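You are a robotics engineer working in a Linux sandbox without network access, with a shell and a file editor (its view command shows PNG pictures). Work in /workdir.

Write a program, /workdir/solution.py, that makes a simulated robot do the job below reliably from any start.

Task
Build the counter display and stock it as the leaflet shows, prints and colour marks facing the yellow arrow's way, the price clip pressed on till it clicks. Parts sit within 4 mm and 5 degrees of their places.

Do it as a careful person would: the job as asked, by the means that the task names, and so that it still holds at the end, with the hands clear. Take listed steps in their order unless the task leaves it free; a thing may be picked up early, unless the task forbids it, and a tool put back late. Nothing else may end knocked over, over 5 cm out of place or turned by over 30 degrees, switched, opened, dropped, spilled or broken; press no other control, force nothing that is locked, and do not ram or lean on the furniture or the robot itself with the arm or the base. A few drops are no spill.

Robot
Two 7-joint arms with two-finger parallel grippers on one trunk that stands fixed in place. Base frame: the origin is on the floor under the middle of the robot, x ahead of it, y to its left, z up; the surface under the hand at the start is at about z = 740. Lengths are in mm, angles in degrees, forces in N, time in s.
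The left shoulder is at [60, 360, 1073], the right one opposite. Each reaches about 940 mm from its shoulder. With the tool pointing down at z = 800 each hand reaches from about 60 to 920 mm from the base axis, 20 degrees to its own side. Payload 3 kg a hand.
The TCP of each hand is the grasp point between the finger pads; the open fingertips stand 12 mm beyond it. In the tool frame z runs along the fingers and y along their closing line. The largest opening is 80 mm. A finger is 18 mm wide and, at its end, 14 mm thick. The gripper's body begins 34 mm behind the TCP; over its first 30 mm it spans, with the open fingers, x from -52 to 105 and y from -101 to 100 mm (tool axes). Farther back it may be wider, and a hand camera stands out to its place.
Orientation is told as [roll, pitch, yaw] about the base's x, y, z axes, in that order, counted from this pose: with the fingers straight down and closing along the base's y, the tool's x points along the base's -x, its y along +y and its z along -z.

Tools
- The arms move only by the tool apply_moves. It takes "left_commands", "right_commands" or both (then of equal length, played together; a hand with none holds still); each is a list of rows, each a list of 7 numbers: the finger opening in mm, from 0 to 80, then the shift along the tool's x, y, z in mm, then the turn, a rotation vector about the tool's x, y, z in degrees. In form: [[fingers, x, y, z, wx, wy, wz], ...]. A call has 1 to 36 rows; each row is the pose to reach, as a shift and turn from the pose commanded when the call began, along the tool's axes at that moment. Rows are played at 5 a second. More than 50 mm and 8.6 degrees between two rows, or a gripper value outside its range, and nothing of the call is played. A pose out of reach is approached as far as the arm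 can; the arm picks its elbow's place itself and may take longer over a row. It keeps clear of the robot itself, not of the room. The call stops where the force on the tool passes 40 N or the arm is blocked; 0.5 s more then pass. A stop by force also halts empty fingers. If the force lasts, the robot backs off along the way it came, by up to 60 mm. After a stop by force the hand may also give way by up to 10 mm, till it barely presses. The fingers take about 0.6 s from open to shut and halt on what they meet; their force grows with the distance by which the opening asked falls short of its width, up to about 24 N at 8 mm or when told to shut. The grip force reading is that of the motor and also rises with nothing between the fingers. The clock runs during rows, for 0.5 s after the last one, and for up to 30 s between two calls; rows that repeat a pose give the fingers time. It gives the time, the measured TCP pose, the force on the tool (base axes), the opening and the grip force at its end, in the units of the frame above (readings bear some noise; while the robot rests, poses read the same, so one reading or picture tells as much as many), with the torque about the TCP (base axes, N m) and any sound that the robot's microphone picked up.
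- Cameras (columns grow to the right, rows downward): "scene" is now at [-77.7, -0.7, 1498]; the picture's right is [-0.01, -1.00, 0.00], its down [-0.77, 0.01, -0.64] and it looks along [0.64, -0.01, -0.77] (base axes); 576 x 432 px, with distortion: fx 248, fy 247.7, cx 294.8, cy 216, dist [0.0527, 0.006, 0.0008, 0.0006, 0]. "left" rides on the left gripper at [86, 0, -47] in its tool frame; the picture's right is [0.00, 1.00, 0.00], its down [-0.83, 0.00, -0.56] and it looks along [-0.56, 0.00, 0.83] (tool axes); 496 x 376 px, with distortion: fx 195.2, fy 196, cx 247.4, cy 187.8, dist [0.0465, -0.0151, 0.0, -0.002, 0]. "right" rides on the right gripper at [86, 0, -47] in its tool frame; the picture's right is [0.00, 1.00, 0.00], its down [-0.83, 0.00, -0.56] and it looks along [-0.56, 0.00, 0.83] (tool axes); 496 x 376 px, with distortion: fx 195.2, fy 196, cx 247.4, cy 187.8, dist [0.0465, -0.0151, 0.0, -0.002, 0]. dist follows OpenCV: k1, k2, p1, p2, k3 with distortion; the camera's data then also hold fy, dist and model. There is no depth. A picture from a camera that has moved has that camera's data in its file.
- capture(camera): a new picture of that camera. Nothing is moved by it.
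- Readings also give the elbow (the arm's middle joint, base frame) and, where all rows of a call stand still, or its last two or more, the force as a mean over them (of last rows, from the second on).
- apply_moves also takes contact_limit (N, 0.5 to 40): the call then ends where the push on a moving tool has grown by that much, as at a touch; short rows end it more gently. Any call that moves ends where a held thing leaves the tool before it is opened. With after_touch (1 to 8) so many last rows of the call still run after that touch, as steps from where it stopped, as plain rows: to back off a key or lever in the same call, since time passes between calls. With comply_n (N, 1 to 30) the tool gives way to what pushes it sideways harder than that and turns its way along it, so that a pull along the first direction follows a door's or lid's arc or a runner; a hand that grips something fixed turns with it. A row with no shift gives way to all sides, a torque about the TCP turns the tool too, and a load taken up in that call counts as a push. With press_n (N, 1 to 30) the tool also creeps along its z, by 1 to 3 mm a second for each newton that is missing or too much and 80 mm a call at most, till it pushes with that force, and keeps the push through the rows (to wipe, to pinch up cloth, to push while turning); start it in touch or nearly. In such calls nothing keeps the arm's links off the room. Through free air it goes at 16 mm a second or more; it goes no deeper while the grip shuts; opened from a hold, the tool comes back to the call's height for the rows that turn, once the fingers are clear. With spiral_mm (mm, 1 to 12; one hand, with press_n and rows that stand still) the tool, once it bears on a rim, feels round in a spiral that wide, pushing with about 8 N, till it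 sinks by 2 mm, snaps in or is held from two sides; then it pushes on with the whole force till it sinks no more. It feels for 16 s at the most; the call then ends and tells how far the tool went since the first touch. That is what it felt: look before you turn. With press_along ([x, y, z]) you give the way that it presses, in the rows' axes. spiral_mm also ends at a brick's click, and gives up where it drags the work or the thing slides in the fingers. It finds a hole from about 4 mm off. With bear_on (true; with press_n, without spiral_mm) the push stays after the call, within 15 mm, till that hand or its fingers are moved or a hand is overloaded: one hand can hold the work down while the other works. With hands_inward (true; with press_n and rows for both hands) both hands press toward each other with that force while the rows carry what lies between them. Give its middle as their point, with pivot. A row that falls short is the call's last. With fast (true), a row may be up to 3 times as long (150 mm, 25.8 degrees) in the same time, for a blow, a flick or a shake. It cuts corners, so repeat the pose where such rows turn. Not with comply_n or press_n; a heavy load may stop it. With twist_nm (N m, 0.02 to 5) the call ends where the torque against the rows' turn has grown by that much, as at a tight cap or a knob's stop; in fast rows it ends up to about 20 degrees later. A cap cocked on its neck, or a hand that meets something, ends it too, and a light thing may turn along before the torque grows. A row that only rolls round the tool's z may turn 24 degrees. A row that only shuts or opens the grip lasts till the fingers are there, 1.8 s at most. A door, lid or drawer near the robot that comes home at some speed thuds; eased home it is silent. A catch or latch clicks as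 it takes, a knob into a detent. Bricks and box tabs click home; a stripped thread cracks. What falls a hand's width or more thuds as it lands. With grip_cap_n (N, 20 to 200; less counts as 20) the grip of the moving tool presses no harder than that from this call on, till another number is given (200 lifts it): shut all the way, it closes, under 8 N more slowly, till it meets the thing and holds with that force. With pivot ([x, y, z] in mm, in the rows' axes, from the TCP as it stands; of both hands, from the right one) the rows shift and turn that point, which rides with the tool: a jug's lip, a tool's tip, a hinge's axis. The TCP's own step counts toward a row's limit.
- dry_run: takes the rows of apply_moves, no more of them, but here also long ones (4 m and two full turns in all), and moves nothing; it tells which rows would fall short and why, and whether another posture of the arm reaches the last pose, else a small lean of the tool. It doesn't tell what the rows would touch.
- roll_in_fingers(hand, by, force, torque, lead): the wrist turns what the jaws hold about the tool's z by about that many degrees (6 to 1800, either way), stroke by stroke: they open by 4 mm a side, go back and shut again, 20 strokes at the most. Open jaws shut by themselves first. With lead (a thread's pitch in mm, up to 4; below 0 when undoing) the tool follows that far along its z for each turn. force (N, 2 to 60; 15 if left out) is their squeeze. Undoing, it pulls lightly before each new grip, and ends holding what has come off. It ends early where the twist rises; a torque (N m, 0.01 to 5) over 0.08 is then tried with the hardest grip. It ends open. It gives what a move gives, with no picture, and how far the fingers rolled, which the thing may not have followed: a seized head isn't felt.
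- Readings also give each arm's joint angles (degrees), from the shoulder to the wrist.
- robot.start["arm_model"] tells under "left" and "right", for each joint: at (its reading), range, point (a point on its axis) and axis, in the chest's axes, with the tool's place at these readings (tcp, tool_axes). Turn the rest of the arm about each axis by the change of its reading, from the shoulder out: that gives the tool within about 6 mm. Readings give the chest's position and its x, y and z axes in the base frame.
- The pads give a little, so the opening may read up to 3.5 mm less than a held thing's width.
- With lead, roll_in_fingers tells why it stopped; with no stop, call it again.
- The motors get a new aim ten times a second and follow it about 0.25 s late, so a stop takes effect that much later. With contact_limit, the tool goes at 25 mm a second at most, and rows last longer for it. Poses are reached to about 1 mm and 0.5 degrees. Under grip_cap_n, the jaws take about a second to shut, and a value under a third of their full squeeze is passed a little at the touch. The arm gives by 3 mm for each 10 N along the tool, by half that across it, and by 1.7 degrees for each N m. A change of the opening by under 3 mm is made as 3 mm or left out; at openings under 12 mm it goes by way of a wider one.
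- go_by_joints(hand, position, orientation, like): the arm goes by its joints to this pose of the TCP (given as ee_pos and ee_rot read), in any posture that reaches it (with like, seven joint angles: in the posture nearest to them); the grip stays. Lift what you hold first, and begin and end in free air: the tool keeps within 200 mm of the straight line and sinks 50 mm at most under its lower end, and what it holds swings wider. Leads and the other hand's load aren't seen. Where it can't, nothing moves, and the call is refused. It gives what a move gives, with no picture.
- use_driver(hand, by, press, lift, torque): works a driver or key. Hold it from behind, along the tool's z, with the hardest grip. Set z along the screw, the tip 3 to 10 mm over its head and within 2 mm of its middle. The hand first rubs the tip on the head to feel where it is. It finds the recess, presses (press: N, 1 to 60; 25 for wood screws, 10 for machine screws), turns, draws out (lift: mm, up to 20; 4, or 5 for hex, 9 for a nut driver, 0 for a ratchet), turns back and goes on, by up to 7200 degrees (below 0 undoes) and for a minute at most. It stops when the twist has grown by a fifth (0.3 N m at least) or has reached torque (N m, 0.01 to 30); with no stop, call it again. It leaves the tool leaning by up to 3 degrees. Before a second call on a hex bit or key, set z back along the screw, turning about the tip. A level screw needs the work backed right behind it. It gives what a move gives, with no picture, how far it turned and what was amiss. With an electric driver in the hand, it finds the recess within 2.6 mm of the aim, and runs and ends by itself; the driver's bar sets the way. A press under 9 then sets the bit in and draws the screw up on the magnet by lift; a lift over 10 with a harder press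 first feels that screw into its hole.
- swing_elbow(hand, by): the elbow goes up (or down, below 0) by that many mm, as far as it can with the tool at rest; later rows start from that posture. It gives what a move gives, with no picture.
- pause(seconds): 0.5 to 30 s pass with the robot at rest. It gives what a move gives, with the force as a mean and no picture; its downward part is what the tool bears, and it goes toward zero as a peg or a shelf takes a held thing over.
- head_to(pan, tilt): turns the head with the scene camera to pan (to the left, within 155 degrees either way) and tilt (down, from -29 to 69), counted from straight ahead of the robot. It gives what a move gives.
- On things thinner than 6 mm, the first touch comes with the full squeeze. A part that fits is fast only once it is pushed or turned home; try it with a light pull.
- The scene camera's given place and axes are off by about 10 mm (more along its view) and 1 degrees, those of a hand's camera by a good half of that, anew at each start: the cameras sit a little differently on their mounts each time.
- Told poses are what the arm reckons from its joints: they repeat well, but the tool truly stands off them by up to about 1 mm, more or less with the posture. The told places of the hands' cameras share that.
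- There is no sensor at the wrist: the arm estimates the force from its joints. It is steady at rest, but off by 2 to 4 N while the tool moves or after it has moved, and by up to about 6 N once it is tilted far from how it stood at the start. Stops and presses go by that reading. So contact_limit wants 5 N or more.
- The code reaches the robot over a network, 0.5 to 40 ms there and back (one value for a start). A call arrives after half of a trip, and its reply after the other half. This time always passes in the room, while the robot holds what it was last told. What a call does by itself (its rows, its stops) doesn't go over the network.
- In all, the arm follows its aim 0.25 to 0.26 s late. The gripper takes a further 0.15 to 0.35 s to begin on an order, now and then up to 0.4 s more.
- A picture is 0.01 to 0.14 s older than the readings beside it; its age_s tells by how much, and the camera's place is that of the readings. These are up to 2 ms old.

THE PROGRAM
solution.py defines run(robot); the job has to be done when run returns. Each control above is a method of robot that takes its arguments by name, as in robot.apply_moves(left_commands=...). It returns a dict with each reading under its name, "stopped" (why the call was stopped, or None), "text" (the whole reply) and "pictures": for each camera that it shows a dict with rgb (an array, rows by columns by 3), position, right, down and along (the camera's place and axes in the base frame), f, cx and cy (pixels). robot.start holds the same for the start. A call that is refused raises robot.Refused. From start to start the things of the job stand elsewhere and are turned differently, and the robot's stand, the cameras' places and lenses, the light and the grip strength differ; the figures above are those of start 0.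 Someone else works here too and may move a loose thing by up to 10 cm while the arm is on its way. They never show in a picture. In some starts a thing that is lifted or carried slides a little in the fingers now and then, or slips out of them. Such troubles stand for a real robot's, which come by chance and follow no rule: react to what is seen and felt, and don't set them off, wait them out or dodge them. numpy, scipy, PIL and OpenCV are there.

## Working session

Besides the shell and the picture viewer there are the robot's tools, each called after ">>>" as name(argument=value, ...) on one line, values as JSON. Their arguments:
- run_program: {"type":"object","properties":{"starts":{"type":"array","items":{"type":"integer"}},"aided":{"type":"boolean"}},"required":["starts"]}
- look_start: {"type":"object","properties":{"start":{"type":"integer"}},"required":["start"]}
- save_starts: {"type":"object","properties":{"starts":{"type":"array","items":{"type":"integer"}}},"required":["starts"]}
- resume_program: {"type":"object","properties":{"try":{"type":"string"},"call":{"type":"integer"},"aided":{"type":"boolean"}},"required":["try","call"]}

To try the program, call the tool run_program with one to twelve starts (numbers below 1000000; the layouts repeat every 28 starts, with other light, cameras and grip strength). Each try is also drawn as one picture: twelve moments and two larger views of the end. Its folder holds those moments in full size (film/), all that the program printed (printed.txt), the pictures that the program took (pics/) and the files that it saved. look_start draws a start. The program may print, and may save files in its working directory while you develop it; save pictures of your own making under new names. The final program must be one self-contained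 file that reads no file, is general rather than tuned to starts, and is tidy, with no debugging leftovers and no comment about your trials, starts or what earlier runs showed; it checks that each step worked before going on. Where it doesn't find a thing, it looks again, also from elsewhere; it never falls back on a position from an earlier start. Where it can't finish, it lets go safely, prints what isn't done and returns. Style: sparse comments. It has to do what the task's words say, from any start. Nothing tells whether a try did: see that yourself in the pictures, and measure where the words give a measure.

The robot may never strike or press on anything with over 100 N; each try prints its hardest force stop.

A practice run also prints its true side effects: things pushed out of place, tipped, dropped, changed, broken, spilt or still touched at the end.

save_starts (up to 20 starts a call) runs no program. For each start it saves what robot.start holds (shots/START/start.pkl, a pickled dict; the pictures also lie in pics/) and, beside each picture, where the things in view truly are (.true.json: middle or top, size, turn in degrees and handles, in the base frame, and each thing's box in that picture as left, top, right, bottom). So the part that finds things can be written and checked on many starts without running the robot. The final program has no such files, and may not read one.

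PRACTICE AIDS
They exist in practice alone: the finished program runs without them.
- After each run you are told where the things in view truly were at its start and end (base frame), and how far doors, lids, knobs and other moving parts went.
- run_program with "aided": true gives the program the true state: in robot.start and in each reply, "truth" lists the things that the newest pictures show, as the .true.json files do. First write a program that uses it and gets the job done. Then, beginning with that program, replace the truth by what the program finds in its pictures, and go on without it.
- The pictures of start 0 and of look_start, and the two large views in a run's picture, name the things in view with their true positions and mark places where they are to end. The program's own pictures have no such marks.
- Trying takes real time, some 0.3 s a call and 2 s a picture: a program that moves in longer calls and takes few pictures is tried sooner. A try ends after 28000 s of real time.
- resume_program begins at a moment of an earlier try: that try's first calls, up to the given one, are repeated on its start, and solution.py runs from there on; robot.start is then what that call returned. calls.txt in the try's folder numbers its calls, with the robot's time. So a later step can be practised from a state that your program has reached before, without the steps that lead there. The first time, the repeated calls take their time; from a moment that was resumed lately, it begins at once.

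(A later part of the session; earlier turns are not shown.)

View /workdir/v/a.png

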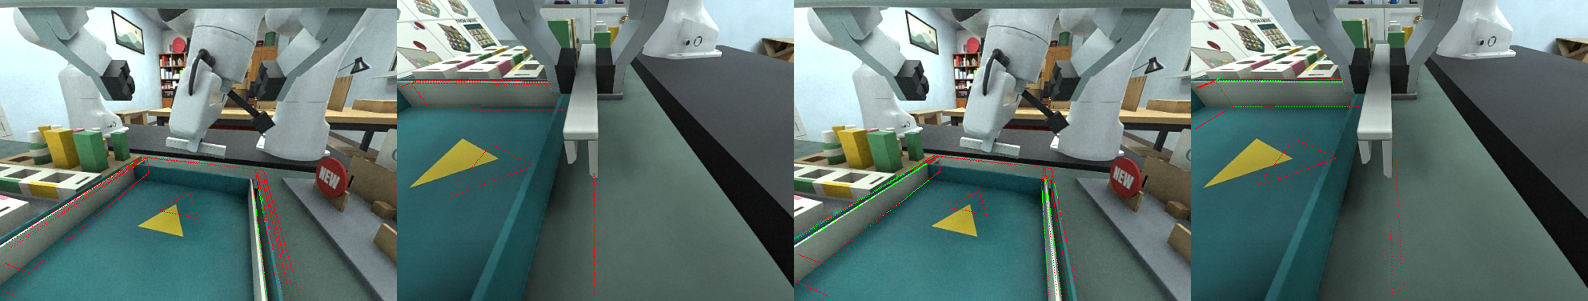

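```bash
cd /workdir && wc -l src/*.py && cat src/i_hands.py
```

```text
   264 src/a_geom.py
   160 src/b_models.py
   281 src/c_vision.py
   188 src/d_search.py
   120 src/e_arm.py
   252 src/f_cell.py
   440 src/g_survey.py
   329 src/h_plan.py
   275 src/i_hands.py
   243 src/j_job.py
    15 src/z_run.py
  2567 total


# ---------------------------------------------------------------- picking up and putting in

Seat = collections.namedtuple('Seat', 'goal depth hosts play hook', defaults=(0,))
HOVER = 20.0
FIRMLY = (0.5, 0.3, 0.5, 0.4, 0.5, 0.4)
RETRIES = ((0, 0), (0, 0), (0, 1.1), (0, -1.1), (1.1, 0), (-1.1, 0), (0, 2.1), (0, -2.1), (1.3, 1.3), (-1.3, -1.3),
           (1.3, -1.3), (-1.3, 1.3), (0, 3.1), (0, -3.1))


class Handler(Planner):
    """Picks things up and sets them down, looking before and after."""

    home = None

    def nearby(self, thing, views):
        """What shares a holder with a thing and stands close to it, as far as these views show it."""
        return [t for t in self.things if t is not thing and thing.host and thing.host in (t, t.host)
                and np.linalg.norm(t.middle - thing.middle) < t.shape.radius + thing.shape.radius + 30
                and any(view.inside(view.project(t.corners)).mean() > 0.3 for view in views)]

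    def recheck(self, thing, views):
        """Brings a thing's pose up to date; it has to be about where it was."""
        before = thing.pose
        evidence = [Evidence(view, [t for t in self.things if t is not thing]) for view in views]
        things = [thing, *self.nearby(thing, views)]
        support, _ = fit(views, things, self.freedoms(things), self.things, (6, 3))[thing]
        log('  recheck',thing.name,'%.2f'%support,untwist(inv(before)@thing.pose))
        reviewed, thing.reviewed = thing.reviewed, False
        if reviewed and support < 0.25:
            thing.pose = before
            return
        if not thing.host and not thing.askew:
            stay, found = self.rate(thing, thing.pose, evidence, False), self.search(thing, evidence, (thing.middle, 130))
            if found.merit > 1.3 * stay.merit + 50 and np.linalg.norm(thing.at(found.pose).middle - thing.middle) > 4:
                thing.pose, support = found.pose, 0
        if support < 0.25 or apart(before, thing.pose)[0] > 9:
            raise Moved(thing, 'is not where it was')

    def lower(self, arm, pose, slow, limit, up=UP):
        """Goes down to a pose, gently within some spans of height above it. Gives the height left."""
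        heights, height = [], (arm.aim - pose)[:3, 3] @ up
        while height > 0:
            gentle = any(low < height < high + 3 for low, high in slow)
            height = max(0, height - (1.2 if gentle else 4.5))
            heights.append(height)
        self.move(arm, *(shifted(pose, h * up) for h in heights), rest=0, bearing=True, contact_limit=limit)
        return (arm.pose - pose)[:3, 3] @ up

    def approach(self, thing, arm, grasp, pick):
        """Brings the open fingers just over a thing, by a last look at it. Gives the pose of the grasp."""
        spin = inv(thing.pose) @ pick
        pose = pick @ grasp.pose
        over = shifted(pose, 50 * way_up(pose))
        self.make_room(arm, [pose, over])
        self.fingers(arm, grasp.opening)
        self.travel(arm, over, rest=2)
        self.recheck(thing, [self.picture(arm)])
        thing.pose = thing.pose @ spin
        pose = thing.pose @ grasp.pose
        self.move(arm, shifted(pose, 27 * way_up(pose)), rest=0)
        return pose

    def grip(self, thing, arm, grasp, pick):
        pose = self.approach(thing, arm, grasp, pick)
        up = way_up(pose)
        if grasp.touch:
            left = self.lower(arm, shifted(pose, -3.5 * up), [(0, 14)], 5, up) - 3.5
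            self.move(arm, shifted(pose, max(left + 1, -1) * up), bearing=True)
        else:
            left = self.lower(arm, pose, [(10, 24)], 8, up)
        if left > 2.5 or (grasp.width and not self.close_on(thing, arm, grasp)):
            arm.misses.append(pose)
            self.move(arm, shifted(pose, 50 * up))
            raise Moved(thing, 'could not be reached by the fingers' if left > 2.5 else 'was not between the fingers')
        self.home = thing.pose

    def close_on(self, thing, arm, grasp):
        """Shuts the fingers, and opens them again if they don't meet the width expected."""
        self.fingers(arm, 0)
        if abs(arm.opening - grasp.width + 0.5) > min(4.5, 1 + grasp.width / 4):
            self.fingers(arm, grasp.opening)
            return False
        # The jaws centre and square what they hold, and squash what is hollow.
        slip = untwist(inv(arm.pose) @ thing.pose @ grasp.pose) * [1, 0, 1, 0, 1, 0]
        arm.held, arm.grip, arm.width = thing, twist(slip) @ inv(grasp.pose), arm.opening
        if thing.hollow and abs(grasp.pose[:3, 1] @ (thing.shape.high - thing.shape.low)) < grasp.width + 1:
            squash = np.clip(1 - (arm.opening + 0.6) / grasp.width, 0, 0.05)
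            thing.shape = joined((thing.usual, np.diag([*(1 - squash * abs(grasp.pose[:3, 1])), 1])))
        thing.host, thing.askew = None, False
        arm.settle(arm.pose)
        return True

    def lift(self, arm):
        self.move(arm, raised(arm.aim, 14), step=4, rest=0, contact_limit=20)

    def let_go(self, arm, opening):
        if arm.held:
            arm.release()
            self.fingers(arm, opening)
        self.move(arm, raised(arm.aim, 22), step=12, rest=0, contact_limit=12)
        self.move(arm, raised(arm.aim, 28), rest=2)

    def watch(self, arm, final):
        """Brings the other hand's camera to where it sees the foot of the held thing from the side, if it can."""
        thing = arm.held
        low, high = thing.shape.low, thing.shape.high
        points = grid_of(thing.pose, *np.c_[low, (low + high) / 2, high][:2], [low[2] - 10, low[2] + 15])
        keep_off = [arm.hand(final, 80), arm.hand(raised(final, 70), 80), thing.at(final @ arm.grip)]
        try:
            self.aim_at(self.other(arm), points, 180 + 0.25 * thing.shape.radius, azimuth=heading(arm.pose[:, 1]),
                        dip=36, either=True, extra=self.body(arm), keep_off=keep_off)
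            return [self.other(arm)]
        except Trouble:
            log('  no watcher')
            return []

    def fit_held(self, arm, views):
        """Fits the held thing from several guesses of how it has slid; it has slid only if that fits plainly better."""
        thing = arm.held
        others = [t for t in self.things if t is not thing]
        evidence = [Evidence(view, others) for view in views]
        area = sum(e.gain(thing)[1] for e in evidence) + 200

        def rate(pose, sigma, radii, tries):
            trial = thing.at(pose)
            support, _ = fit(views, [trial], [Free([trial], sigma, arm.pose)], others, radii, tries)[trial]
            gained, covered = sum(e.gain(trial) for e in evidence)
            shift, tilt = apart(thing.pose, trial.pose)
            doubt = 0.003 * np.hypot(shift, tilt) + min(tilt, 4.5) * 1.2 / thing.shape.radius + 0.05 * (tries > 0)
            merit = support * min(1, 0.6 + 0.5 * covered / area) + gained / area - doubt
            return Find(merit, gained / area, support, trial.pose)

        finds = [rate(thing.pose, FIRMLY, (3, 2.5), 0)]
        near = [(0, down, 0) for down in range(-4, 21, 4)] + [(3, 0, 0), (-3, 0, 0), (0, 2, 4), (0, 2, -4)]
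        for slides in (near, itertools.product((0, 5, -5), (-10, 0, 5, 10, 16), (0, 8, -8, 18, -18))):
            finds += [rate(raised(arm.pose @ twist([aside, 0, 0, 0, turn, 0]) @ arm.grip, -down),
                           (2, 0.4, 2, 0.6, 2.5, 0.6), (10, 4, 2.5), 100) for aside, down, turn in slides]
            best = max(finds, key=lambda find: find.merit)
            if best.support > 0.4:
                break
        log('  held still %.2f %.2f %.2f slid %.2f %.2f %.2f'%(*finds[0][:3],*max(finds[1:],key=lambda f:f[0])[:3]),untwist(inv(arm.pose)@max(finds[1:],key=lambda f:f[0])[3]@inv(thing.pose)@arm.pose))
        if best.support > 0.2:
            thing.pose = best.pose

    def sight(self, arm, hosts, views):
        """Finds how a thing lies in the fingers and how its hosts stand. Gives how far it has slid."""
        thing, before = arm.held, arm.held.pose
        wobbles = [Free([view], [1, 1, 1, 0.15, 0.15, 0.15]) for view in views if view.camera != arm.name]
        if hosts:
            fit(views, hosts, [*self.freedoms(hosts), *wobbles], self.things, (9, 4))
        self.fit_held(arm, views)
        held = Free([thing], FIRMLY, arm.pose)
        supports = fit(views, [thing, *hosts], [held, *self.freedoms(hosts), *wobbles], self.things, (3, 2.5), 0)
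        arm.grip = inv(arm.pose) @ thing.pose
        log('  sight',thing.name,untwist(inv(arm.pose)@thing.pose@inv(before)@arm.pose),' '.join('%s %.2f/%d'%(t.name[:7],*r) for t,r in supports.items()))
        if hosts and max(supports[host][0] for host in hosts) < 0.2:
            raise Moved(self.base, 'is not where it was')
        return np.linalg.norm(thing.corners - thing.at(before).corners, axis=1).max()

    def press_home(self, arm):
        """Pushes harder and harder till there is a click, which may also come as the push eases."""
        start = arm.aim
        while not self.clicked() and arm.force[2] < 28 and arm.aim[2, 3] > start[2, 3] - 17:
            self.move(arm, raised(arm.aim, -2), bearing=True)
        while not self.clicked() and arm.aim[2, 3] < start[2, 3] + 3:
            self.move(arm, raised(arm.aim, 2), bearing=True)
        return self.clicked()

    def clicked(self):
        return any('snap' in sound or 'click' in sound for sound in self.sounds)

    def descend(self, arm, seat, hand):
        """Lowers a held thing into its seat. One with a hook first lays its long leg against what it hangs on."""
        if seat.hook:
            self.move(arm, hand(seat.depth + 9, -2.5), rest=0)
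            if self.lower(arm, hand(seat.hook, -2.5), [(0, 9)], 8) > 2.5:
                return False
            self.move(arm, hand(seat.hook, 0.5), step=1, bearing=True)
        else:
            self.move(arm, hand(seat.depth + 9), rest=0)
        self.sounds.clear()
        left = self.lower(arm, hand(-2, 0.5 if seat.hook else 0), [(seat.depth - 3, seat.depth + 3), (0, 3)], 8) - 2
        log('  lowered',arm.held.name,'left %.1f'%left)
        if arm.held is self.clip:
            return self.clicked() or (left < 5 and self.press_home(arm))
        return left < 5

    def sits(self, thing, seat, slack=1.0):
        """Whether a thing is in its seat, as far as it is known."""
        off = abs(untwist(inv(seat.goal()) @ thing.pose))
        if thing.round:
            off[3:] = np.degrees(np.arccos(min(1, thing.pose[2, 2]))), 0, 0
        log('  sits',thing.name,off)
        return np.linalg.norm(off[:3]) < 3.8 * slack and off[3:].max() < (7 if thing in self.wings else 4.5) * slack

    def insert(self, arm, grasp, seat, spin):
        thing = arm.held
        hosts = [t for t in seat.hosts if t in self.things]
        size = (thing.shape.high - thing.shape.low)[:2]
        lengthwise = frame(yaw=90 * size.argmax())
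        along = across = end = 0
        as_taken = arm.grip

        def hand(lift, back=0):
            # A long part that was held up at one end is tried again with only that end moved.
            nudge = frame(along, across / (1 + abs(end)), 0, end * np.degrees(across / size.max()))
            return raised(seat.goal() @ lengthwise @ nudge @ inv(lengthwise) @ frame(0, back) @ spin, lift) @ inv(arm.grip)

        self.make_room(arm, [hand(0), hand(seat.depth + HOVER)])
        self.travel(arm, hand(seat.depth + HOVER), rest=2)
        watchers = self.watch(arm, hand(0)) + [arm]
        for number, (along, across) in enumerate(RETRIES):
            if number % 3 == 2 and thing.goods:
                arm.grip = as_taken
                arm.settle(arm.pose)
            for _ in range(3):
                slid = self.sight(arm, hosts, [self.picture(a) for a in watchers])
                rise = (thing.pose @ lengthwise)[2, 0] * size.max()
                if number and abs(rise) > 6:
                    end = np.sign(rise)
                if slid < 3:
                    break
                self.move(arm, hand(seat.depth + HOVER), step=20, rest=2)
            if self.descend(arm, seat, hand):
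                self.move(arm, raised(arm.pose, 0.3), rest=1, bearing=True)
                if thing is not self.clip:
                    self.sight(arm, hosts, [self.picture(a) for a in watchers])
                if thing is self.clip or self.sits(thing, seat, 2.1 if thing.goods else 1.4):
                    goal, play = seat.goal() @ spin, np.multiply(seat.play, [2, 2, 0, 1, 1, 1])
                    off = np.clip(untwist(inv(goal) @ thing.pose), -play, play)
                    self.put(thing, goal @ twist(off), self.base, seat.play)
                    self.let_go(arm, grasp.opening)
                    return
            self.move(arm, raised(arm.aim, 4), step=2, rest=0, bearing=True)
            self.move(arm, at_height(arm.aim, hand(seat.depth + HOVER)[2, 3]), step=12, rest=2)
        raise Trouble(f'the {thing.name} does not go in')

    def set_down(self, arm, opening, place):
        thing = arm.held
        self.make_room(arm, [place @ inv(arm.grip)])
        self.travel(arm, raised(place, 25) @ inv(arm.grip), rest=2)
        self.sight(arm, [], [self.picture(arm)])
        self.move(arm, raised(place, 12) @ inv(arm.grip), rest=0)
        left = self.lower(arm, raised(place, -9) @ inv(arm.grip), [(0, 12)], 6) - 9
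        log('  set down',thing.name,'left %.1f'%left)
        if left < -8.3:
            raise Trouble(f'nothing bears the {thing.name}')
        self.put(thing, place)
        self.let_go(arm, opening)

    def hand_over(self, giver, opening, taker, grasp, meeting):
        """One hand holds a thing in the air, and the other takes it by another grasp."""
        thing = giver.held
        self.travel(giver, meeting @ inv(giver.grip), rest=2)
        self.fingers(taker, grasp.opening)
        for _ in range(3):
            self.travel(taker, thing.pose @ grasp.pose @ frame(0, 0, -40), rest=2)
            view = self.picture(taker)
            self.sight(giver, [], [view, self.picture(giver)])
            view.pose, seen = view.told @ taker.mount, thing.at(thing.pose)
            r=fit([view], [seen], [Free([seen], [1.2, 1.2, 1.2, 0.3, 0.3, 0.3])], radii=(5, 2.5))
            log('  taker sees',untwist(inv(thing.pose)@seen.pose),r[seen])
            pose = seen.pose @ grasp.pose
            self.move(taker, pose @ frame(0, 0, -25), rest=0)
            if not self.move(taker, pose, step=4, contact_limit=6):
                thing.pose = seen.pose
                if self.close_on(thing, taker, grasp):
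                    giver.release()
                    self.fingers(giver, opening)
                    self.move(giver, giver.aim @ frame(0, 0, -50), step=12, rest=0)
                    return
            self.move(taker, pose @ frame(0, 0, -40), step=12)
        raise Trouble(f'the {thing.name} does not pass from hand to hand')
```

```bash
cd /workdir && cat src/j_job.py src/z_run.py
```

```text
# ---------------------------------------------------------------- the job

MOST_GOES = 12


class Job(Handler):
    rack_eased = False

    def spanning(self, y, entry, rest):
        """The pose of a part that joins the wings: it meets them at one height and comes to rest at another."""
        left, right = sorted((apply(wing.pose, [0, y, entry]) for wing in self.wings),
                             key=lambda point: point @ self.base.pose[:3, 0])
        return frame(*(left + right)[:2] / 2, TABLE + FLOOR + rest, heading(right - left))

    def steps(self):
        """The parts in the leaflet's order, each with its seat."""
        base, wings, card = self.base, self.wings, (1, 0.7, 1, 1.5, 0.4, 0.3)
        yield self.clip, Seat(lambda: base.pose @ frame(0, -108.6, 39), 21, [base], (2, 0.4, 1, 1, 1, 0.3), 15.5)
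        for wing, side in zip(wings, (-1, 1)):
            yield wing, Seat(lambda s=side: base.pose @ frame(s * SIDE, 11.9, FLOOR), 32, [base],
                             (0.6, 0.8, 0.7, 0.3, 1.5, 0.3))
        yield self.brace, Seat(lambda: self.spanning(82.5, 89, 40), 49, [base, *wings], card)
        for kind, (y, z) in STEPS.items():
            yield self.part[f'{kind} tier'], Seat(lambda y=y, z=z: self.spanning(y, z + 26, z), 26, [base, *wings],
                                                  (1.5, 1, 0.7, 0.7, 0.3, 0.4))
        for kind, (colour, x) in itertools.product(('cream', 'serum', 'lip balm'), POCKETS.items()):
            tier = self.part[f'{kind} tier']
            yield self.part[f'{colour} {kind}'], Seat(lambda t=tier, x=x: t.pose @ frame(x, 0, 6), 20, [base, *self.tiers],
                                                      (0.8, 0.8, 1.5, 2, 2, 2))
        yield self.header, Seat(lambda: self.spanning(63.5, 200, 147), 53, [base, *wings, *self.tiers], card)
        yield self.part['topper'], Seat(lambda: self.header.pose @ frame(75, 0, 99), 26, [base, self.header],
                                        (1.5, 0.7, 1.5, 2, 2, 1.5), 21.5)

    def ways(self, thing, goal):
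        """Ways to take a thing to its goal, each with one plan for every hand that holds it."""
        ways = [(plan,) for plan in self.plans(thing, goal) if plan.cost < 15]
        upright = thing.pose[2, 2] > 0.99 and not thing.askew
        return ways if ways or upright else self.relays(thing, goal)

    def slide(self, thing, plans):
        """Moves the rack, or a card along its slot, by gripping or by pushing it."""
        obstacles = self.obstacles(thing)
        plans = [plan for plan in sorted(plans, key=lambda plan: plan.cost) if self.clearance(
            plan.arm, [plan.pick @ plan.grasp.pose, plan.place @ plan.grasp.pose], obstacles, plan.grasp.opening) > 2]
        plan = self.choose(thing, plans, 0)
        if not plan:
            return False
        arm, host = plan.arm, thing.host
        by = (plan.place - plan.pick)[:3, 3] @ self.rack.pose[:3, :3] * [1, 1, 0]
        self.make_room(arm, [plan.place @ plan.grasp.pose])
        self.grip(thing, arm, plan.grasp, plan.pick)
        by, start = self.rack.pose[:3, :3] @ by, arm.aim
        things = {t: t.pose for t in self.with_contents(thing)}
        slack = 0 if arm.held else PUSH_GAP * by / np.linalg.norm(by)
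        lift = 2 if host and arm.held else 0
        end = shifted(start, by + slack)
        self.move(arm, raised(start, lift), raised(end, lift), end, step=5, rest=0, bearing=True, contact_limit=18)
        gone = (arm.pose - start)[:3, 3] * [1, 1, 0] - slack
        self.move(arm, shifted(arm.aim, -0.5 * slack), bearing=True)
        self.let_go(arm, plan.grasp.opening)
        thing.host = host
        for t, pose in things.items():
            t.pose = shifted(pose, gone)
        return True

    def cost_of(self, thing, goal):
        return min((way[0].cost for way in self.ways(thing, goal)), default=np.inf)

    def slide_header(self, thing, goal):
        """The header stands in the hand's way in the rack; it can slide along its slot."""
        header, start = self.header, self.header.pose
        if header not in self.things or header.host is not self.rack or thing is header:
            return False
        now, before, plans = apply(inv(self.rack.pose), start[:3, 3])[0], self.cost_of(thing, goal), []
        for x in (-100, 100, -88, -80, 80, -74):
            header.pose = end = self.rack.pose @ frame(x)
            clear = header.corners[:, 0].min() > self.left.shoulder[0] + 100
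            after = self.cost_of(thing, goal) if clear and abs(x - now) > 15 else np.inf
            header.pose = start
            if after < before - 1:
                plans += [plan._replace(cost=plan.cost + after)
                          for plan in self.plans(header, end, grasps_of('header') + pushing_grasps(np.sign(x - now)))]
        return self.slide(header, plans)

    def ease_rack(self, thing, goal):
        """The display stands in the hand's way at the rack; the rack can give a little."""
        rack, start, plans = self.rack, thing.pose, []
        if thing.host is not rack or self.rack_eased:
            return False
        before = self.cost_of(thing, goal)
        for far, way in itertools.product((25, 38), (90, 60, 120, 30, 150)):
            by = far * (rack.pose @ frame(yaw=way))[:3, 0]
            thing.pose = shifted(start, by)
            after = self.cost_of(thing, goal)
            thing.pose = start
            if after < before - 1:
                plans += [plan._replace(cost=plan.cost + after + far / 10)
                          for plan in self.plans(rack, shifted(rack.pose, by))]
        self.rack_eased = self.slide(rack, plans)
        return self.rack_eased

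    def draw_out(self, thing, goal):
        """Draws a thing that lies flat with the fingertips to where there is room to grip it."""
        flat = abs(thing.pose[2, :2]).max() > 0.95 and not thing.round and not thing.host
        plan = flat and self.choose(thing, self.drags(thing, goal), 0)
        if not plan:
            return False
        arm = plan.arm
        self.make_room(arm, [plan.place @ plan.grasp.pose])
        pose = self.approach(thing, arm, plan.grasp, plan.pick)
        if abs(self.lower(arm, raised(pose, -7), [(0, 12)], 5) - 7) < 3:
            pressed = raised(arm.pose, -1.3)
            self.move(arm, pressed, bearing=True)
            self.move(arm, shifted(pressed, (plan.place - plan.pick)[:3, 3]), step=4, bearing=True, contact_limit=25)
            thing.pose = shifted(thing.pose, (arm.pose - pressed)[:3, 3] * [1, 1, 0])
        self.move(arm, raised(arm.aim, 50), step=12)
        thing.sure = False
        return True

    def move_aside(self, thing, goal):
        """Sets a thing down where it can be gripped as its goal needs."""
        if not thing.name.endswith(('tier', *SIZES)):
            return False
        stops = (spot @ frame(yaw=yaw) for spot in self.free_spots(thing) for yaw in range(0, 360, 45))
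        if thing in self.tiers:
            on_tray = (self.tray.pose @ frame(0, y, 0, yaw) for y in (66, 90, 120) for yaw in (0, 180))
            others = self.obstacles(thing)
            stops = itertools.chain((stop for stop in on_tray
                                     if gap_between(blocks_of([thing.at(raised(stop, 4))]), others) > 3), stops)
        return self.carry(thing, self.by_way_of(thing, goal, stops))

    def carry(self, thing, plans):
        plan = self.choose(thing, plans)
        if not plan:
            return False
        self.grip(thing, plan.arm, plan.grasp, plan.pick)
        self.lift(plan.arm)
        self.set_down(plan.arm, plan.grasp.opening, plan.place)
        return True

    def lay_out(self, thing, _):
        """Takes a fallen thing out into the open."""
        if thing.host or thing.pose[2, 2] > 0.99 or not self.carry(thing, self.lay_outs(thing)):
            return False
        thing.sure, thing.askew = False, not thing.resting(thing.pose)
        return True

    def look_again(self, thing, _):
        if thing.host or thing.examined:
            return False
        self.examine(thing)
        return True

    def clear_around(self, thing, _):
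        """Sets aside the nearest of the loose things that stand around a thing."""
        gaps = {t: gap_between(blocks_of([t]), blocks_of([thing]), 200) for t in self.things
                if t is not thing and not t.host and t.name.endswith(('tier', *SIZES))}
        for other in sorted((t for t in gaps if gaps[t] < 100), key=gaps.get):
            spots = (spot for spot in self.free_spots(other)
                     if np.linalg.norm(spot[:3, 3] - thing.middle) > 90 + thing.shape.radius + other.shape.radius)
            plans = [plan for spot in itertools.islice(spots, 8)
                     for plan in self.plans(other, spot @ frame(yaw=heading(other.pose[:, 0])))]
            if self.carry(other, sorted(plans, key=lambda plan: plan.cost)):
                return True
        return False

    def fetch(self, thing, seat):
        """Gets a thing into the hand that can put it in. Gives that hand's grasp and the thing's spin, or None."""
        if thing not in self.things:
            self.look_for(thing)
        elif not thing.host and not thing.sure:
            self.examine(thing)
        goal = seat.goal()
        ways = self.ways(thing, goal)
        first = self.choose(thing, [way[0] for way in ways], seat.depth + HOVER)
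        if not first:
            remedies = (self.move_aside, self.draw_out, self.slide_header, self.ease_rack, self.look_again, self.lay_out,
                        self.clear_around)
            if not any(remedy(thing, goal) for remedy in remedies):
                raise Trouble(f'there is no way to take the {thing.name}')
            return None
        last = next(way[-1] for way in ways if way[0] is first)
        self.grip(thing, first.arm, first.grasp, first.pick)
        self.lift(first.arm)
        if last is not first:
            self.hand_over(first.arm, first.grasp.opening, last.arm, last.grasp, first.place)
        return last.arm, last.grasp, inv(goal) @ last.place

    def in_place(self, thing, seat, views):
        """Whether these views show a thing in its seat."""
        things = [thing, *(host for host in seat.hosts if host in self.things)]
        support, count = fit(views, things, self.freedoms(things), self.things, (6, 3))[thing]
        log('  placed',thing.name,'%.2f/%d'%(support,count))
        return (support > 0.2 or count < 15) and self.sits(thing, seat, 1.2)

    def install(self, thing, seat):
        hold = None
        for _ in range(MOST_GOES):
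            try:
                hold = hold or self.fetch(thing, seat)
                if hold:
                    arm, grasp, spin = hold
                    self.insert(arm, grasp, seat, spin)
                    hold = None
                    if (self.in_place(thing, seat, [self.picture(arm)]) or thing is self.clip
                            or self.in_place(thing, seat, self.review(thing))):
                        return
                    raise Moved(thing, 'is not in its place')
            except Moved as moved:
                log('  MOVED',moved)
                print(f'{moved}; looking for it again')
                hold = hold if hold and hold[0].held else None
                self.look_for(moved.thing)
        raise Trouble(f'the {thing.name} does not get to its place')

    def inspect(self):
        """Looks at the display from the front. Gives the parts that are not in their places."""
        points = grid_of(self.base.pose, (-120, 0, 120), (-110, 70), (40, 250))
        views = []
        for arm in self.arms:
            self.park(self.other(arm))
            views.append(self.look(arm, points, 290, azimuth=heading(self.base.pose[:, 1]) - 35 * arm.side, dip=42))
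        parts = self.with_contents(self.base)
        supports = fit(views, parts, self.freedoms(parts), self.things, (5, 3))
        log('  inspect',' '.join('%s %.2f/%d'%(t.name[:8],*r) for t,r in supports.items()))
        return [thing for thing, seat in self.steps()
                if (supports[thing][0] < 0.15 and supports[thing][1] > 30) or not self.sits(thing, seat, 1.2)]

    def stand_down(self):
        """Puts down whatever is held and takes both hands away."""
        for arm in self.arms:
            if arm.held:
                try:
                    self.set_down(arm, min(80, arm.width + 14), self.home)
                except (Trouble, Moved) as trouble:
                    print(trouble)
            if arm.held:
                self.lower(arm, at_height(arm.aim, TABLE + 10), [], 6)
                self.let_go(arm, min(80, arm.width + 14))
        for arm in self.arms:
            self.park(arm)


def run(robot):
    job = Job(robot)
    left = [thing for thing, _ in job.steps()]
    try:
        job.survey()
        for thing, seat in job.steps():
            job.install(thing, seat)
            left.remove(thing)
        left = job.inspect()
    except (Trouble, Moved, robot.Refused) as trouble:
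        print(f'Stopped: {trouble}.')
    job.stand_down()
    print(f'Not in place: {", ".join(thing.name for thing in left)}.' if left else 'The display is built and stocked.')
```

```bash
cd /workdir && cat src/f_cell.py src/e_arm.py
```

```text
# ---------------------------------------------------------------- moving about

class Trouble(Exception):
    """A step can't go on as planned."""


class Moved(Exception):
    """A thing is not where it was thought to be."""

    def __init__(self, thing, how):
        super().__init__(f'the {thing.name} {how}')
        self.thing = thing


class Cell:
    """The robot, the things known to be around it, and ways of moving among them."""

    def __init__(self, robot):
        self.robot = robot
        self.left, self.right = self.arms = [Arm(name, robot.start) for name in ('left', 'right')]
        self.things = []
        self.sounds = []
        self.table = ConvexHull(rectangle(200, 1000, -750, 750))
        edge = max(600, *(arm.pose[0, 3] for arm in self.arms)) - 410
        self.bench = Thing('bench', bench_shape(), frame(edge, -200, TABLE))

    def other(self, arm):
        return self.right if arm is self.left else self.left

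    def note(self, reply):
        self.sounds += [line for line in reply['text'].split('\n') if line.startswith('heard')]
        for arm in self.arms:
            arm.read(reply)
        return reply['stopped']

    def rows(self, arm, poses):
        rows, last = [], np.zeros(3)
        for pose in poses:
            row = untwist(inv(arm.aim) @ pose)
            around = row[3:] * (1 - 360 / max(np.linalg.norm(row[3:]), 1e-6))
            last = min(row[3:], around, key=lambda turn: np.linalg.norm(turn - last))
            rows.append([float(v) for v in (arm.asked, *row[:3], *last)])
        return {f'{arm.name}_commands': rows}

    def move(self, arm, *poses, step=45.0, rest=1, bearing=False, **options):
        """Goes straight from pose to pose. Gives why it stopped, if it did."""
        way = []
        for start, end in zip([arm.aim, *poses], poses):
            way += arm.steps([start, end], step, 8.0) + [end] * rest
        while way:
            count = sum(1 for _ in itertools.takewhile(lambda pose: apart(arm.aim, pose)[1] < 150, way[:36]))
            part, way = way[:count], way[count:]
            stopped = self.note(self.robot.apply_moves(**self.rows(arm, part), **options))
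            shift, turn = apart(part[-1], arm.pose)
            if not stopped and not bearing and (shift > 4 or turn > 2.5):
                stopped = 'fell short'
            # The pose commanded is not told, so it is tracked, and in free air drawn toward the pose measured.
            if stopped:
                arm.aim, arm.moves = arm.pose, 0
            else:
                arm.moves += not bearing
                arm.aim = part[-1] if bearing else between(part[-1], arm.pose, max(0.2, 1 / arm.moves))
            if stopped and arm.held:
                self.note(self.robot.pause(seconds=0.5))
            self.check_grip()
            if stopped:
                return stopped
        return None

    def check_grip(self):
        for arm in self.arms:
            if arm.held and arm.opening < max(0.45 * arm.width, arm.width - 7):
                raise Moved(arm.release(), 'has left the fingers')

    def fingers(self, arm, opening):
        arm.asked = opening
        self.note(self.robot.apply_moves(**self.rows(arm, [arm.aim] * 2)))

    def in_reach(self, arm, poses):
        way = arm.steps([arm.aim, *poses], 2000, 70)
        try:
            return 'fall short' not in self.robot.dry_run(**self.rows(arm, way[:36]))['text']
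        except self.robot.Refused:
            return False

    def obstacles(self, *without):
        return blocks_of([self.bench] + [t for t in self.things if t not in without])

    def around(self, arm, *without):
        """All that an arm has to keep clear of."""
        other = self.other(arm)
        things = [t for t in self.things if t not in (arm.held, other.held, *without)]
        return blocks_of([self.bench, *things, *self.body(other)])

    def body(self, arm):
        return [arm.hand(), arm.forearm(arm.joints)] + [arm.held] * bool(arm.held)

    def clearance(self, arm, poses, obstacles, opening=None, load=None, enough=-np.inf):
        """The least gap of a hand and its load, a (thing, grip), on the way through some poses."""
        least, skip = np.inf, 0
        for pose in [poses[0], *arm.steps(poses, 5.0, 2.0)]:
            skip -= 1
            if skip < 0:
                moving = [arm.hand(pose, opening)] + ([load[0].at(pose @ load[1])] if load else [])
                gap = gap_between(blocks_of(moving), obstacles)
                least, skip = min(least, gap), int((gap - 12) / 8)
                if least < enough:
                    break
        return least

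    def elbow_room(self, arm, joints):
        return gap_between(blocks_of([arm.forearm(joints)]), self.obstacles(arm.held))

    def routes(self, arm, start, goal, obstacles, opening=None, load=None):
        """Free ways between two poses: straight, or up, across and down, or else grown at random from both ends."""
        def free(need, *poses):
            return self.clearance(arm, poses, obstacles, opening, load, need) >= need

        def passable(*way):
            postures = (arm.posture(pose)[0] for pose in arm.steps([way[0], *way], 70, 35))
            return free(14, *way) and all(joints is not None and self.elbow_room(arm, joints) > 5 for joints in postures)

        def rises(end, need, lowest):
            ups = (arm.eased(at_height(end, height)) for height in np.arange(lowest, 1290, 18))
            return itertools.takewhile(lambda up: free(min(3, need), end, up), ups)

        first, last = (self.clearance(arm, [end], obstacles, opening, load) - 0.6 for end in (start, goal))
        need = min(14, first, last)
        if (need > 7 or apart(start, goal)[0] < 25) and free(need, start, goal):
            yield [goal]
        lowest = max(start[2, 3], goal[2, 3]) + 5
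        for up, over in zip(rises(start, first, lowest), rises(goal, last, lowest)):
            middle = arm.steps([up, over], np.linalg.norm((up - over)[:3, 3]) / 1.9 + 1, 400)[0]
            out = (middle[:3, 3] - arm.shoulder) * [1, 1, 0]
            for way in ([up, over], [up, shifted(middle, out * (480 / np.linalg.norm(out) - 1)), over]):
                if passable(*way):
                    yield [*way, goal]
        random = np.random.default_rng(0)
        trees = [[[end]] + [[end, up] for up in rises(end, need, end[2, 3] + 20)] for end, need in ((start, first), (goal, last))]
        for side in (0, 1) * 120:
            way = trees[side][random.integers(len(trees[side]))]
            pose = tool(*random.normal(way[-1][:3, 3], (110, 110, 50)),
                        *random.normal(arm.angles(way[-1]) * [1, 0.6, 0.3], (35, 10, 0)))
            if pose[0, 3] > 280 and passable(way[-1], pose):
                trees[side].append([*way, pose])
                mate = min(trees[1 - side], key=lambda other: np.dot(apart(other[-1], pose), (1, 2)))
                if passable(pose, mate[-1]):
                    yield [*way, pose, *mate[::-1]][::1 - 2 * side][1:]

    def travel(self, arm, goal, **options):
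        """Takes a hand, with what it holds, to a pose by a free way."""
        other = self.other(arm)
        self.make_room(arm, [goal])
        for remedy in (None, self.park, self.raise_elbow):
            if remedy:
                remedy(other if remedy == self.park else arm)
            load = arm.held and (arm.held, arm.grip)
            for way in itertools.islice(self.routes(arm, arm.aim, goal, self.around(arm), load=load), 4):
                if self.in_reach(arm, way):
                    stopped = self.move(arm, *way, **options)
                    if not stopped:
                        return
                    if stopped != 'fell short':
                        raise Trouble(f'the {arm.name} hand was stopped on its way: {stopped}')
                    break
        raise Trouble(f'there is no free way for the {arm.name} hand')

    def raise_elbow(self, arm):
        try:
            self.note(self.robot.swing_elbow(hand=arm.name, by=200))
        except self.robot.Refused:
            pass

    def make_room(self, arm, poses):
        """Parks the other arm if it is near these poses."""
        other = self.other(arm)
        mine = [arm.hand(pose, 80) for pose in poses] + [arm.held.at(pose @ arm.grip) for pose in poses if arm.held]
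        mine += [arm.forearm(joints) for joints, _ in map(arm.posture, poses) if joints is not None]
        if gap_between(blocks_of(mine), blocks_of(self.body(other))) < 18:
            self.park(other)

    def park(self, arm, first=True):
        """Takes an empty hand out of the way, if need be after the other, and straightens its arm's posture."""
        goal = tool(430, 570 * arm.side, 1140)
        if arm.held or apart(arm.aim, goal)[0] < 10:
            return
        ways = itertools.islice(self.routes(arm, arm.aim, goal, self.around(arm)), 4)
        if not any(self.in_reach(arm, way) and not self.move(arm, *way) for way in ways) and first:
            self.park(self.other(arm), False)
            return self.park(arm, False)
        if arm.pose[2, 3] > 1100 and arm.pose[1, 3] * arm.side > 330 and self.twisted(arm):
            try:
                self.note(self.robot.go_by_joints(hand=arm.name, position=goal[:3, 3].tolist(), orientation=[0, 0, 0],
                                                  like=arm.posture(goal)[0].tolist()))
                arm.aim, arm.moves = arm.pose, 0
            except self.robot.Refused:
                pass

    def twisted(self, arm):
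        return abs(arm.joints[2]) > 35

    def picture(self, arm):
        picture = self.robot.capture(camera=arm.name)['pictures'][arm.name]
        other = self.other(arm)
        arm.settle(camera_pose(picture) @ inv(arm.camera))
        return View(picture, arm.name, arm.mount, [arm.hand(), other.hand(), other.forearm(other.joints)], self.table)

    def viewpoints(self, arm, points, distance, azimuth=None, dip=55, either=False, extra=(), keep_off=()):
        """Free hand poses that show these points, the best first. Extra things count as being there."""
        target = (points.min(0) + points.max(0)) / 2
        extra = list(extra)
        there = [t for t in self.things if t.name not in [e.name for e in extra]] + extra
        obstacles = blocks_of([self.bench, *there, *keep_off])
        options = []
        for turn, down, far in itertools.product(range(0, 360, 15), (20, 30, 42, 55, 68, 80), (1.0, 1.2, 1.45, 1.75, 2.1)):
            off = 0 if azimuth is None else abs(wrap(turn - azimuth))
            off = min(off, 180 - off) if either else off
            options.append(((off / 45) ** 2 + ((down - dip) / 30) ** 2 + 2.5 * (far - 1), turn, down, far))
        found = []
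        for cost, turn, down, far in sorted(options):
            if len(found) > 5 and cost > found[2][0]:
                break
            pose = watching(target, distance * far, turn, down)
            joints, strain = arm.posture(pose)
            hand = arm.hand(pose, 80)
            if strain > 2 or gap_between(blocks_of([hand, arm.forearm(joints)]), obstacles) < 22:
                continue
            eye = apply(pose, CAMERA)
            span = np.linalg.norm(points - eye, axis=1)
            rays = (points - eye) / span[:, None]
            local = rays @ frame(0, 0, 0, turn, down)[:3, :3]
            shown = (abs(local[:, 1:]) < local[:, :1] * [1.15, 0.87]).all(1) & (cast(eye, rays, [*there, hand])[0] > span - 5)
            found.append((cost + strain + 7 * (1 - shown.mean()) + apart(arm.aim, pose)[1] / 400, pose))
            found.sort(key=lambda option: option[0])
        return [pose for _, pose in found]

    def aim_at(self, arm, points, distance, **wishes):
        """Takes a hand to a good place for a picture of these points."""
        for pose in self.viewpoints(arm, np.asarray(points), distance, **wishes)[:4]:
            try:
                if arm.asked < 80:
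                    self.fingers(arm, 80)
                return self.travel(arm, pose, rest=2)
            except Trouble:
                continue
        raise Trouble(f'the {arm.name} hand finds no place to look from')

    def look(self, arm, points, distance, **wishes):
        self.aim_at(arm, points, distance, **wishes)
        return self.picture(arm)


# ---------------------------------------------------------------- the arms

CAMERA = np.array([86.0, 0.0, -47.0])
CAMERA_DIP = 56.0


class Arm:
    """One arm: its kinematics, its latest readings and what it holds."""

    def __init__(self, name, start):
        self.name, self.side = name, 1 if name == 'left' else -1
        model = start['arm_model'][name]
        chest, rest = np.eye(4), np.eye(4)
        chest[:3, :3], chest[:3, 3] = np.array(start['chest axes']).T, start['chest position']
        rest[:3, :3], rest[:3, 3] = np.array(model['tool_axes']).T, model['tcp']
        self.rest, self.zero = chest @ rest, np.array(model['at'])
        self.points, self.axes = apply(chest, model['point']), np.array(model['axis']) @ chest[:3, :3].T
        self.axes /= np.linalg.norm(self.axes, axis=1)[:, None]
        self.cross = np.cross(np.eye(3), self.axes[:, None])
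        self.low, self.high = np.array(model['range']).T
        self.shoulder = self.points[0]
        self.mount = np.eye(4)
        self.held = self.grip = self.width = None
        self.misses = []
        self.asked = min(80.0, start[f'{name}_grip_width'])
        self.read(start)
        self.aim, self.moves = self.pose, 0
        self.camera = inv(self.pose) @ camera_pose(start['pictures'][name])

    def read(self, reply):
        self.settle(tool(*reply[f'{self.name}_ee_pos'], *reply[f'{self.name}_ee_rot'][::-1]))
        self.joints = np.array(reply[f'{self.name}_joint angles'], float)
        self.opening = reply[f'{self.name}_grip_width']
        self.force = np.array(reply[f'{self.name}_wrist_force'], float)

    def settle(self, pose):
        self.pose = pose
        if self.held:
            self.held.pose = pose @ self.grip

    def release(self):
        thing, self.held = self.held, None
        thing.shape = thing.usual
        return thing

    def hand(self, pose=None, opening=None):
        opening = self.opening if opening is None else opening
        return Thing(self.name, hand_shape(round(opening)), self.pose if pose is None else pose)

    def links(self, joints):
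        """The tool's pose and each joint's point and axis."""
        angle = np.radians(joints - self.zero)[:, None, None]
        turns = np.tile(np.eye(4), (7, 1, 1))
        turns[:, :3, :3] += np.sin(angle) * self.cross + (1 - np.cos(angle)) * self.cross @ self.cross
        turns[:, :3, 3] = self.points - (turns[:, :3, :3] @ self.points[..., None])[..., 0]
        for i in range(1, 7):
            turns[i] = turns[i - 1] @ turns[i]
        spin = turns[:, :3, :3]
        return (turns[6] @ self.rest, (spin @ self.points[..., None])[..., 0] + turns[:, :3, 3],
                (spin @ self.axes[..., None])[..., 0])

    def forearm(self, joints):
        _, points, axes = self.links(joints)
        along = points[4] - points[3]
        across = np.cross(axes[5], along) * self.side
        turn = np.c_[along, np.cross(across, along), across]
        pose = frame(*points[4])
        pose[:3, :3] = turn / np.linalg.norm(turn, axis=0)
        return Thing('forearm', forearm_shape(), pose)

    def angles(self, pose):
        """Yaw, pitch and roll of a hand pose, with the yaw wound as the last joint can take it."""
        turn = pose @ DOWN
        yaw, pitch, roll = heading(turn[:, 0]), heading([np.hypot(*turn[:2, 0]), -turn[2, 0]]), heading(turn[2, 2:0:-1])
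        middle = heading(apply(pose, [0, 0, -150]) - self.shoulder) - 45 * self.side
        return np.array([middle + wrap(yaw - middle), pitch, roll])

    def posture(self, pose):
        """Joint angles that reach the pose with the elbow up, or None, and how strained they are."""
        ahead = heading(apply(pose, [0, 0, -150]) - self.shoulder)
        joints = np.array([-self.side * ahead, 15, 0, 110, 0, 60, self.side * (self.angles(pose)[0] - ahead)], float)
        for _ in range(40):
            now, points, axes = self.links(joints)
            error = np.r_[(pose[:3, 3] - now[:3, 3]) / 300,
                          cv2.Rodrigues(pose[:3, :3] @ now[:3, :3].T)[0].ravel()]
            near = np.exp((self.low - joints) / 9), np.exp((joints - self.high) / 9)
            if np.abs(error).max() < 0.002:
                return joints, float((near[0] + near[1]).sum() * 4 + (joints[2] / 70) ** 2 + (joints[4] / 110) ** 2)
            jacobian = np.r_[np.cross(axes, now[:3, 3] - points).T / 300, axes.T]
            ease = 1 / (1 + 12 * (near[0] + near[1]))
            inverse = (jacobian * ease).T @ np.linalg.inv((jacobian * ease) @ jacobian.T + 1e-3 * np.eye(6))
            wish = 0.25 * (near[0] - near[1]) - 0.2 * np.radians(joints) * [0, 0, 1, 0, 0, 0, 0]
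            step = np.degrees(inverse @ (error - jacobian @ wish) + wish)
            joints = np.clip(joints + step * min(1, 25 / np.abs(step).max()), self.low + 3, self.high - 3)
        return None, np.inf

    def eased(self, pose):
        """A pose, leant toward the shoulder as far as it takes to reach it."""
        ahead = frame(*pose[:3, 3], heading(pose[:3, 3] - self.shoulder))
        leant = (ahead @ frame(pitch=-lean) @ inv(ahead) @ pose for lean in (0, 8, 16, 24, 32))
        return next((option for option in leant if self.posture(option)[1] < 2.5), pose)

    def steps(self, poses, length, turn):
        """The way through some poses, cut into steps no longer than these."""
        out = []
        for start, end in zip(poses, poses[1:]):
            first, last = self.angles(start), self.angles(end)
            count = int(np.ceil(max(np.linalg.norm(end[:3, 3] - start[:3, 3]) / length,
                                    np.abs(last - first).sum() / turn, 1e-3)))
            out += [tool(*(start[:3, 3] + s * (end[:3, 3] - start[:3, 3])), *(first + s * (last - first)))
                    for s in np.arange(1, count + 1) / count]
        return out


def watching(target, distance, azimuth, dip):
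    """The hand pose whose camera looks at the target."""
    pose = tool(0, 0, 0, azimuth, dip - CAMERA_DIP)
    return shifted(pose, target - distance * frame(0, 0, 0, azimuth, dip)[:3, 0] - apply(pose, CAMERA))
```

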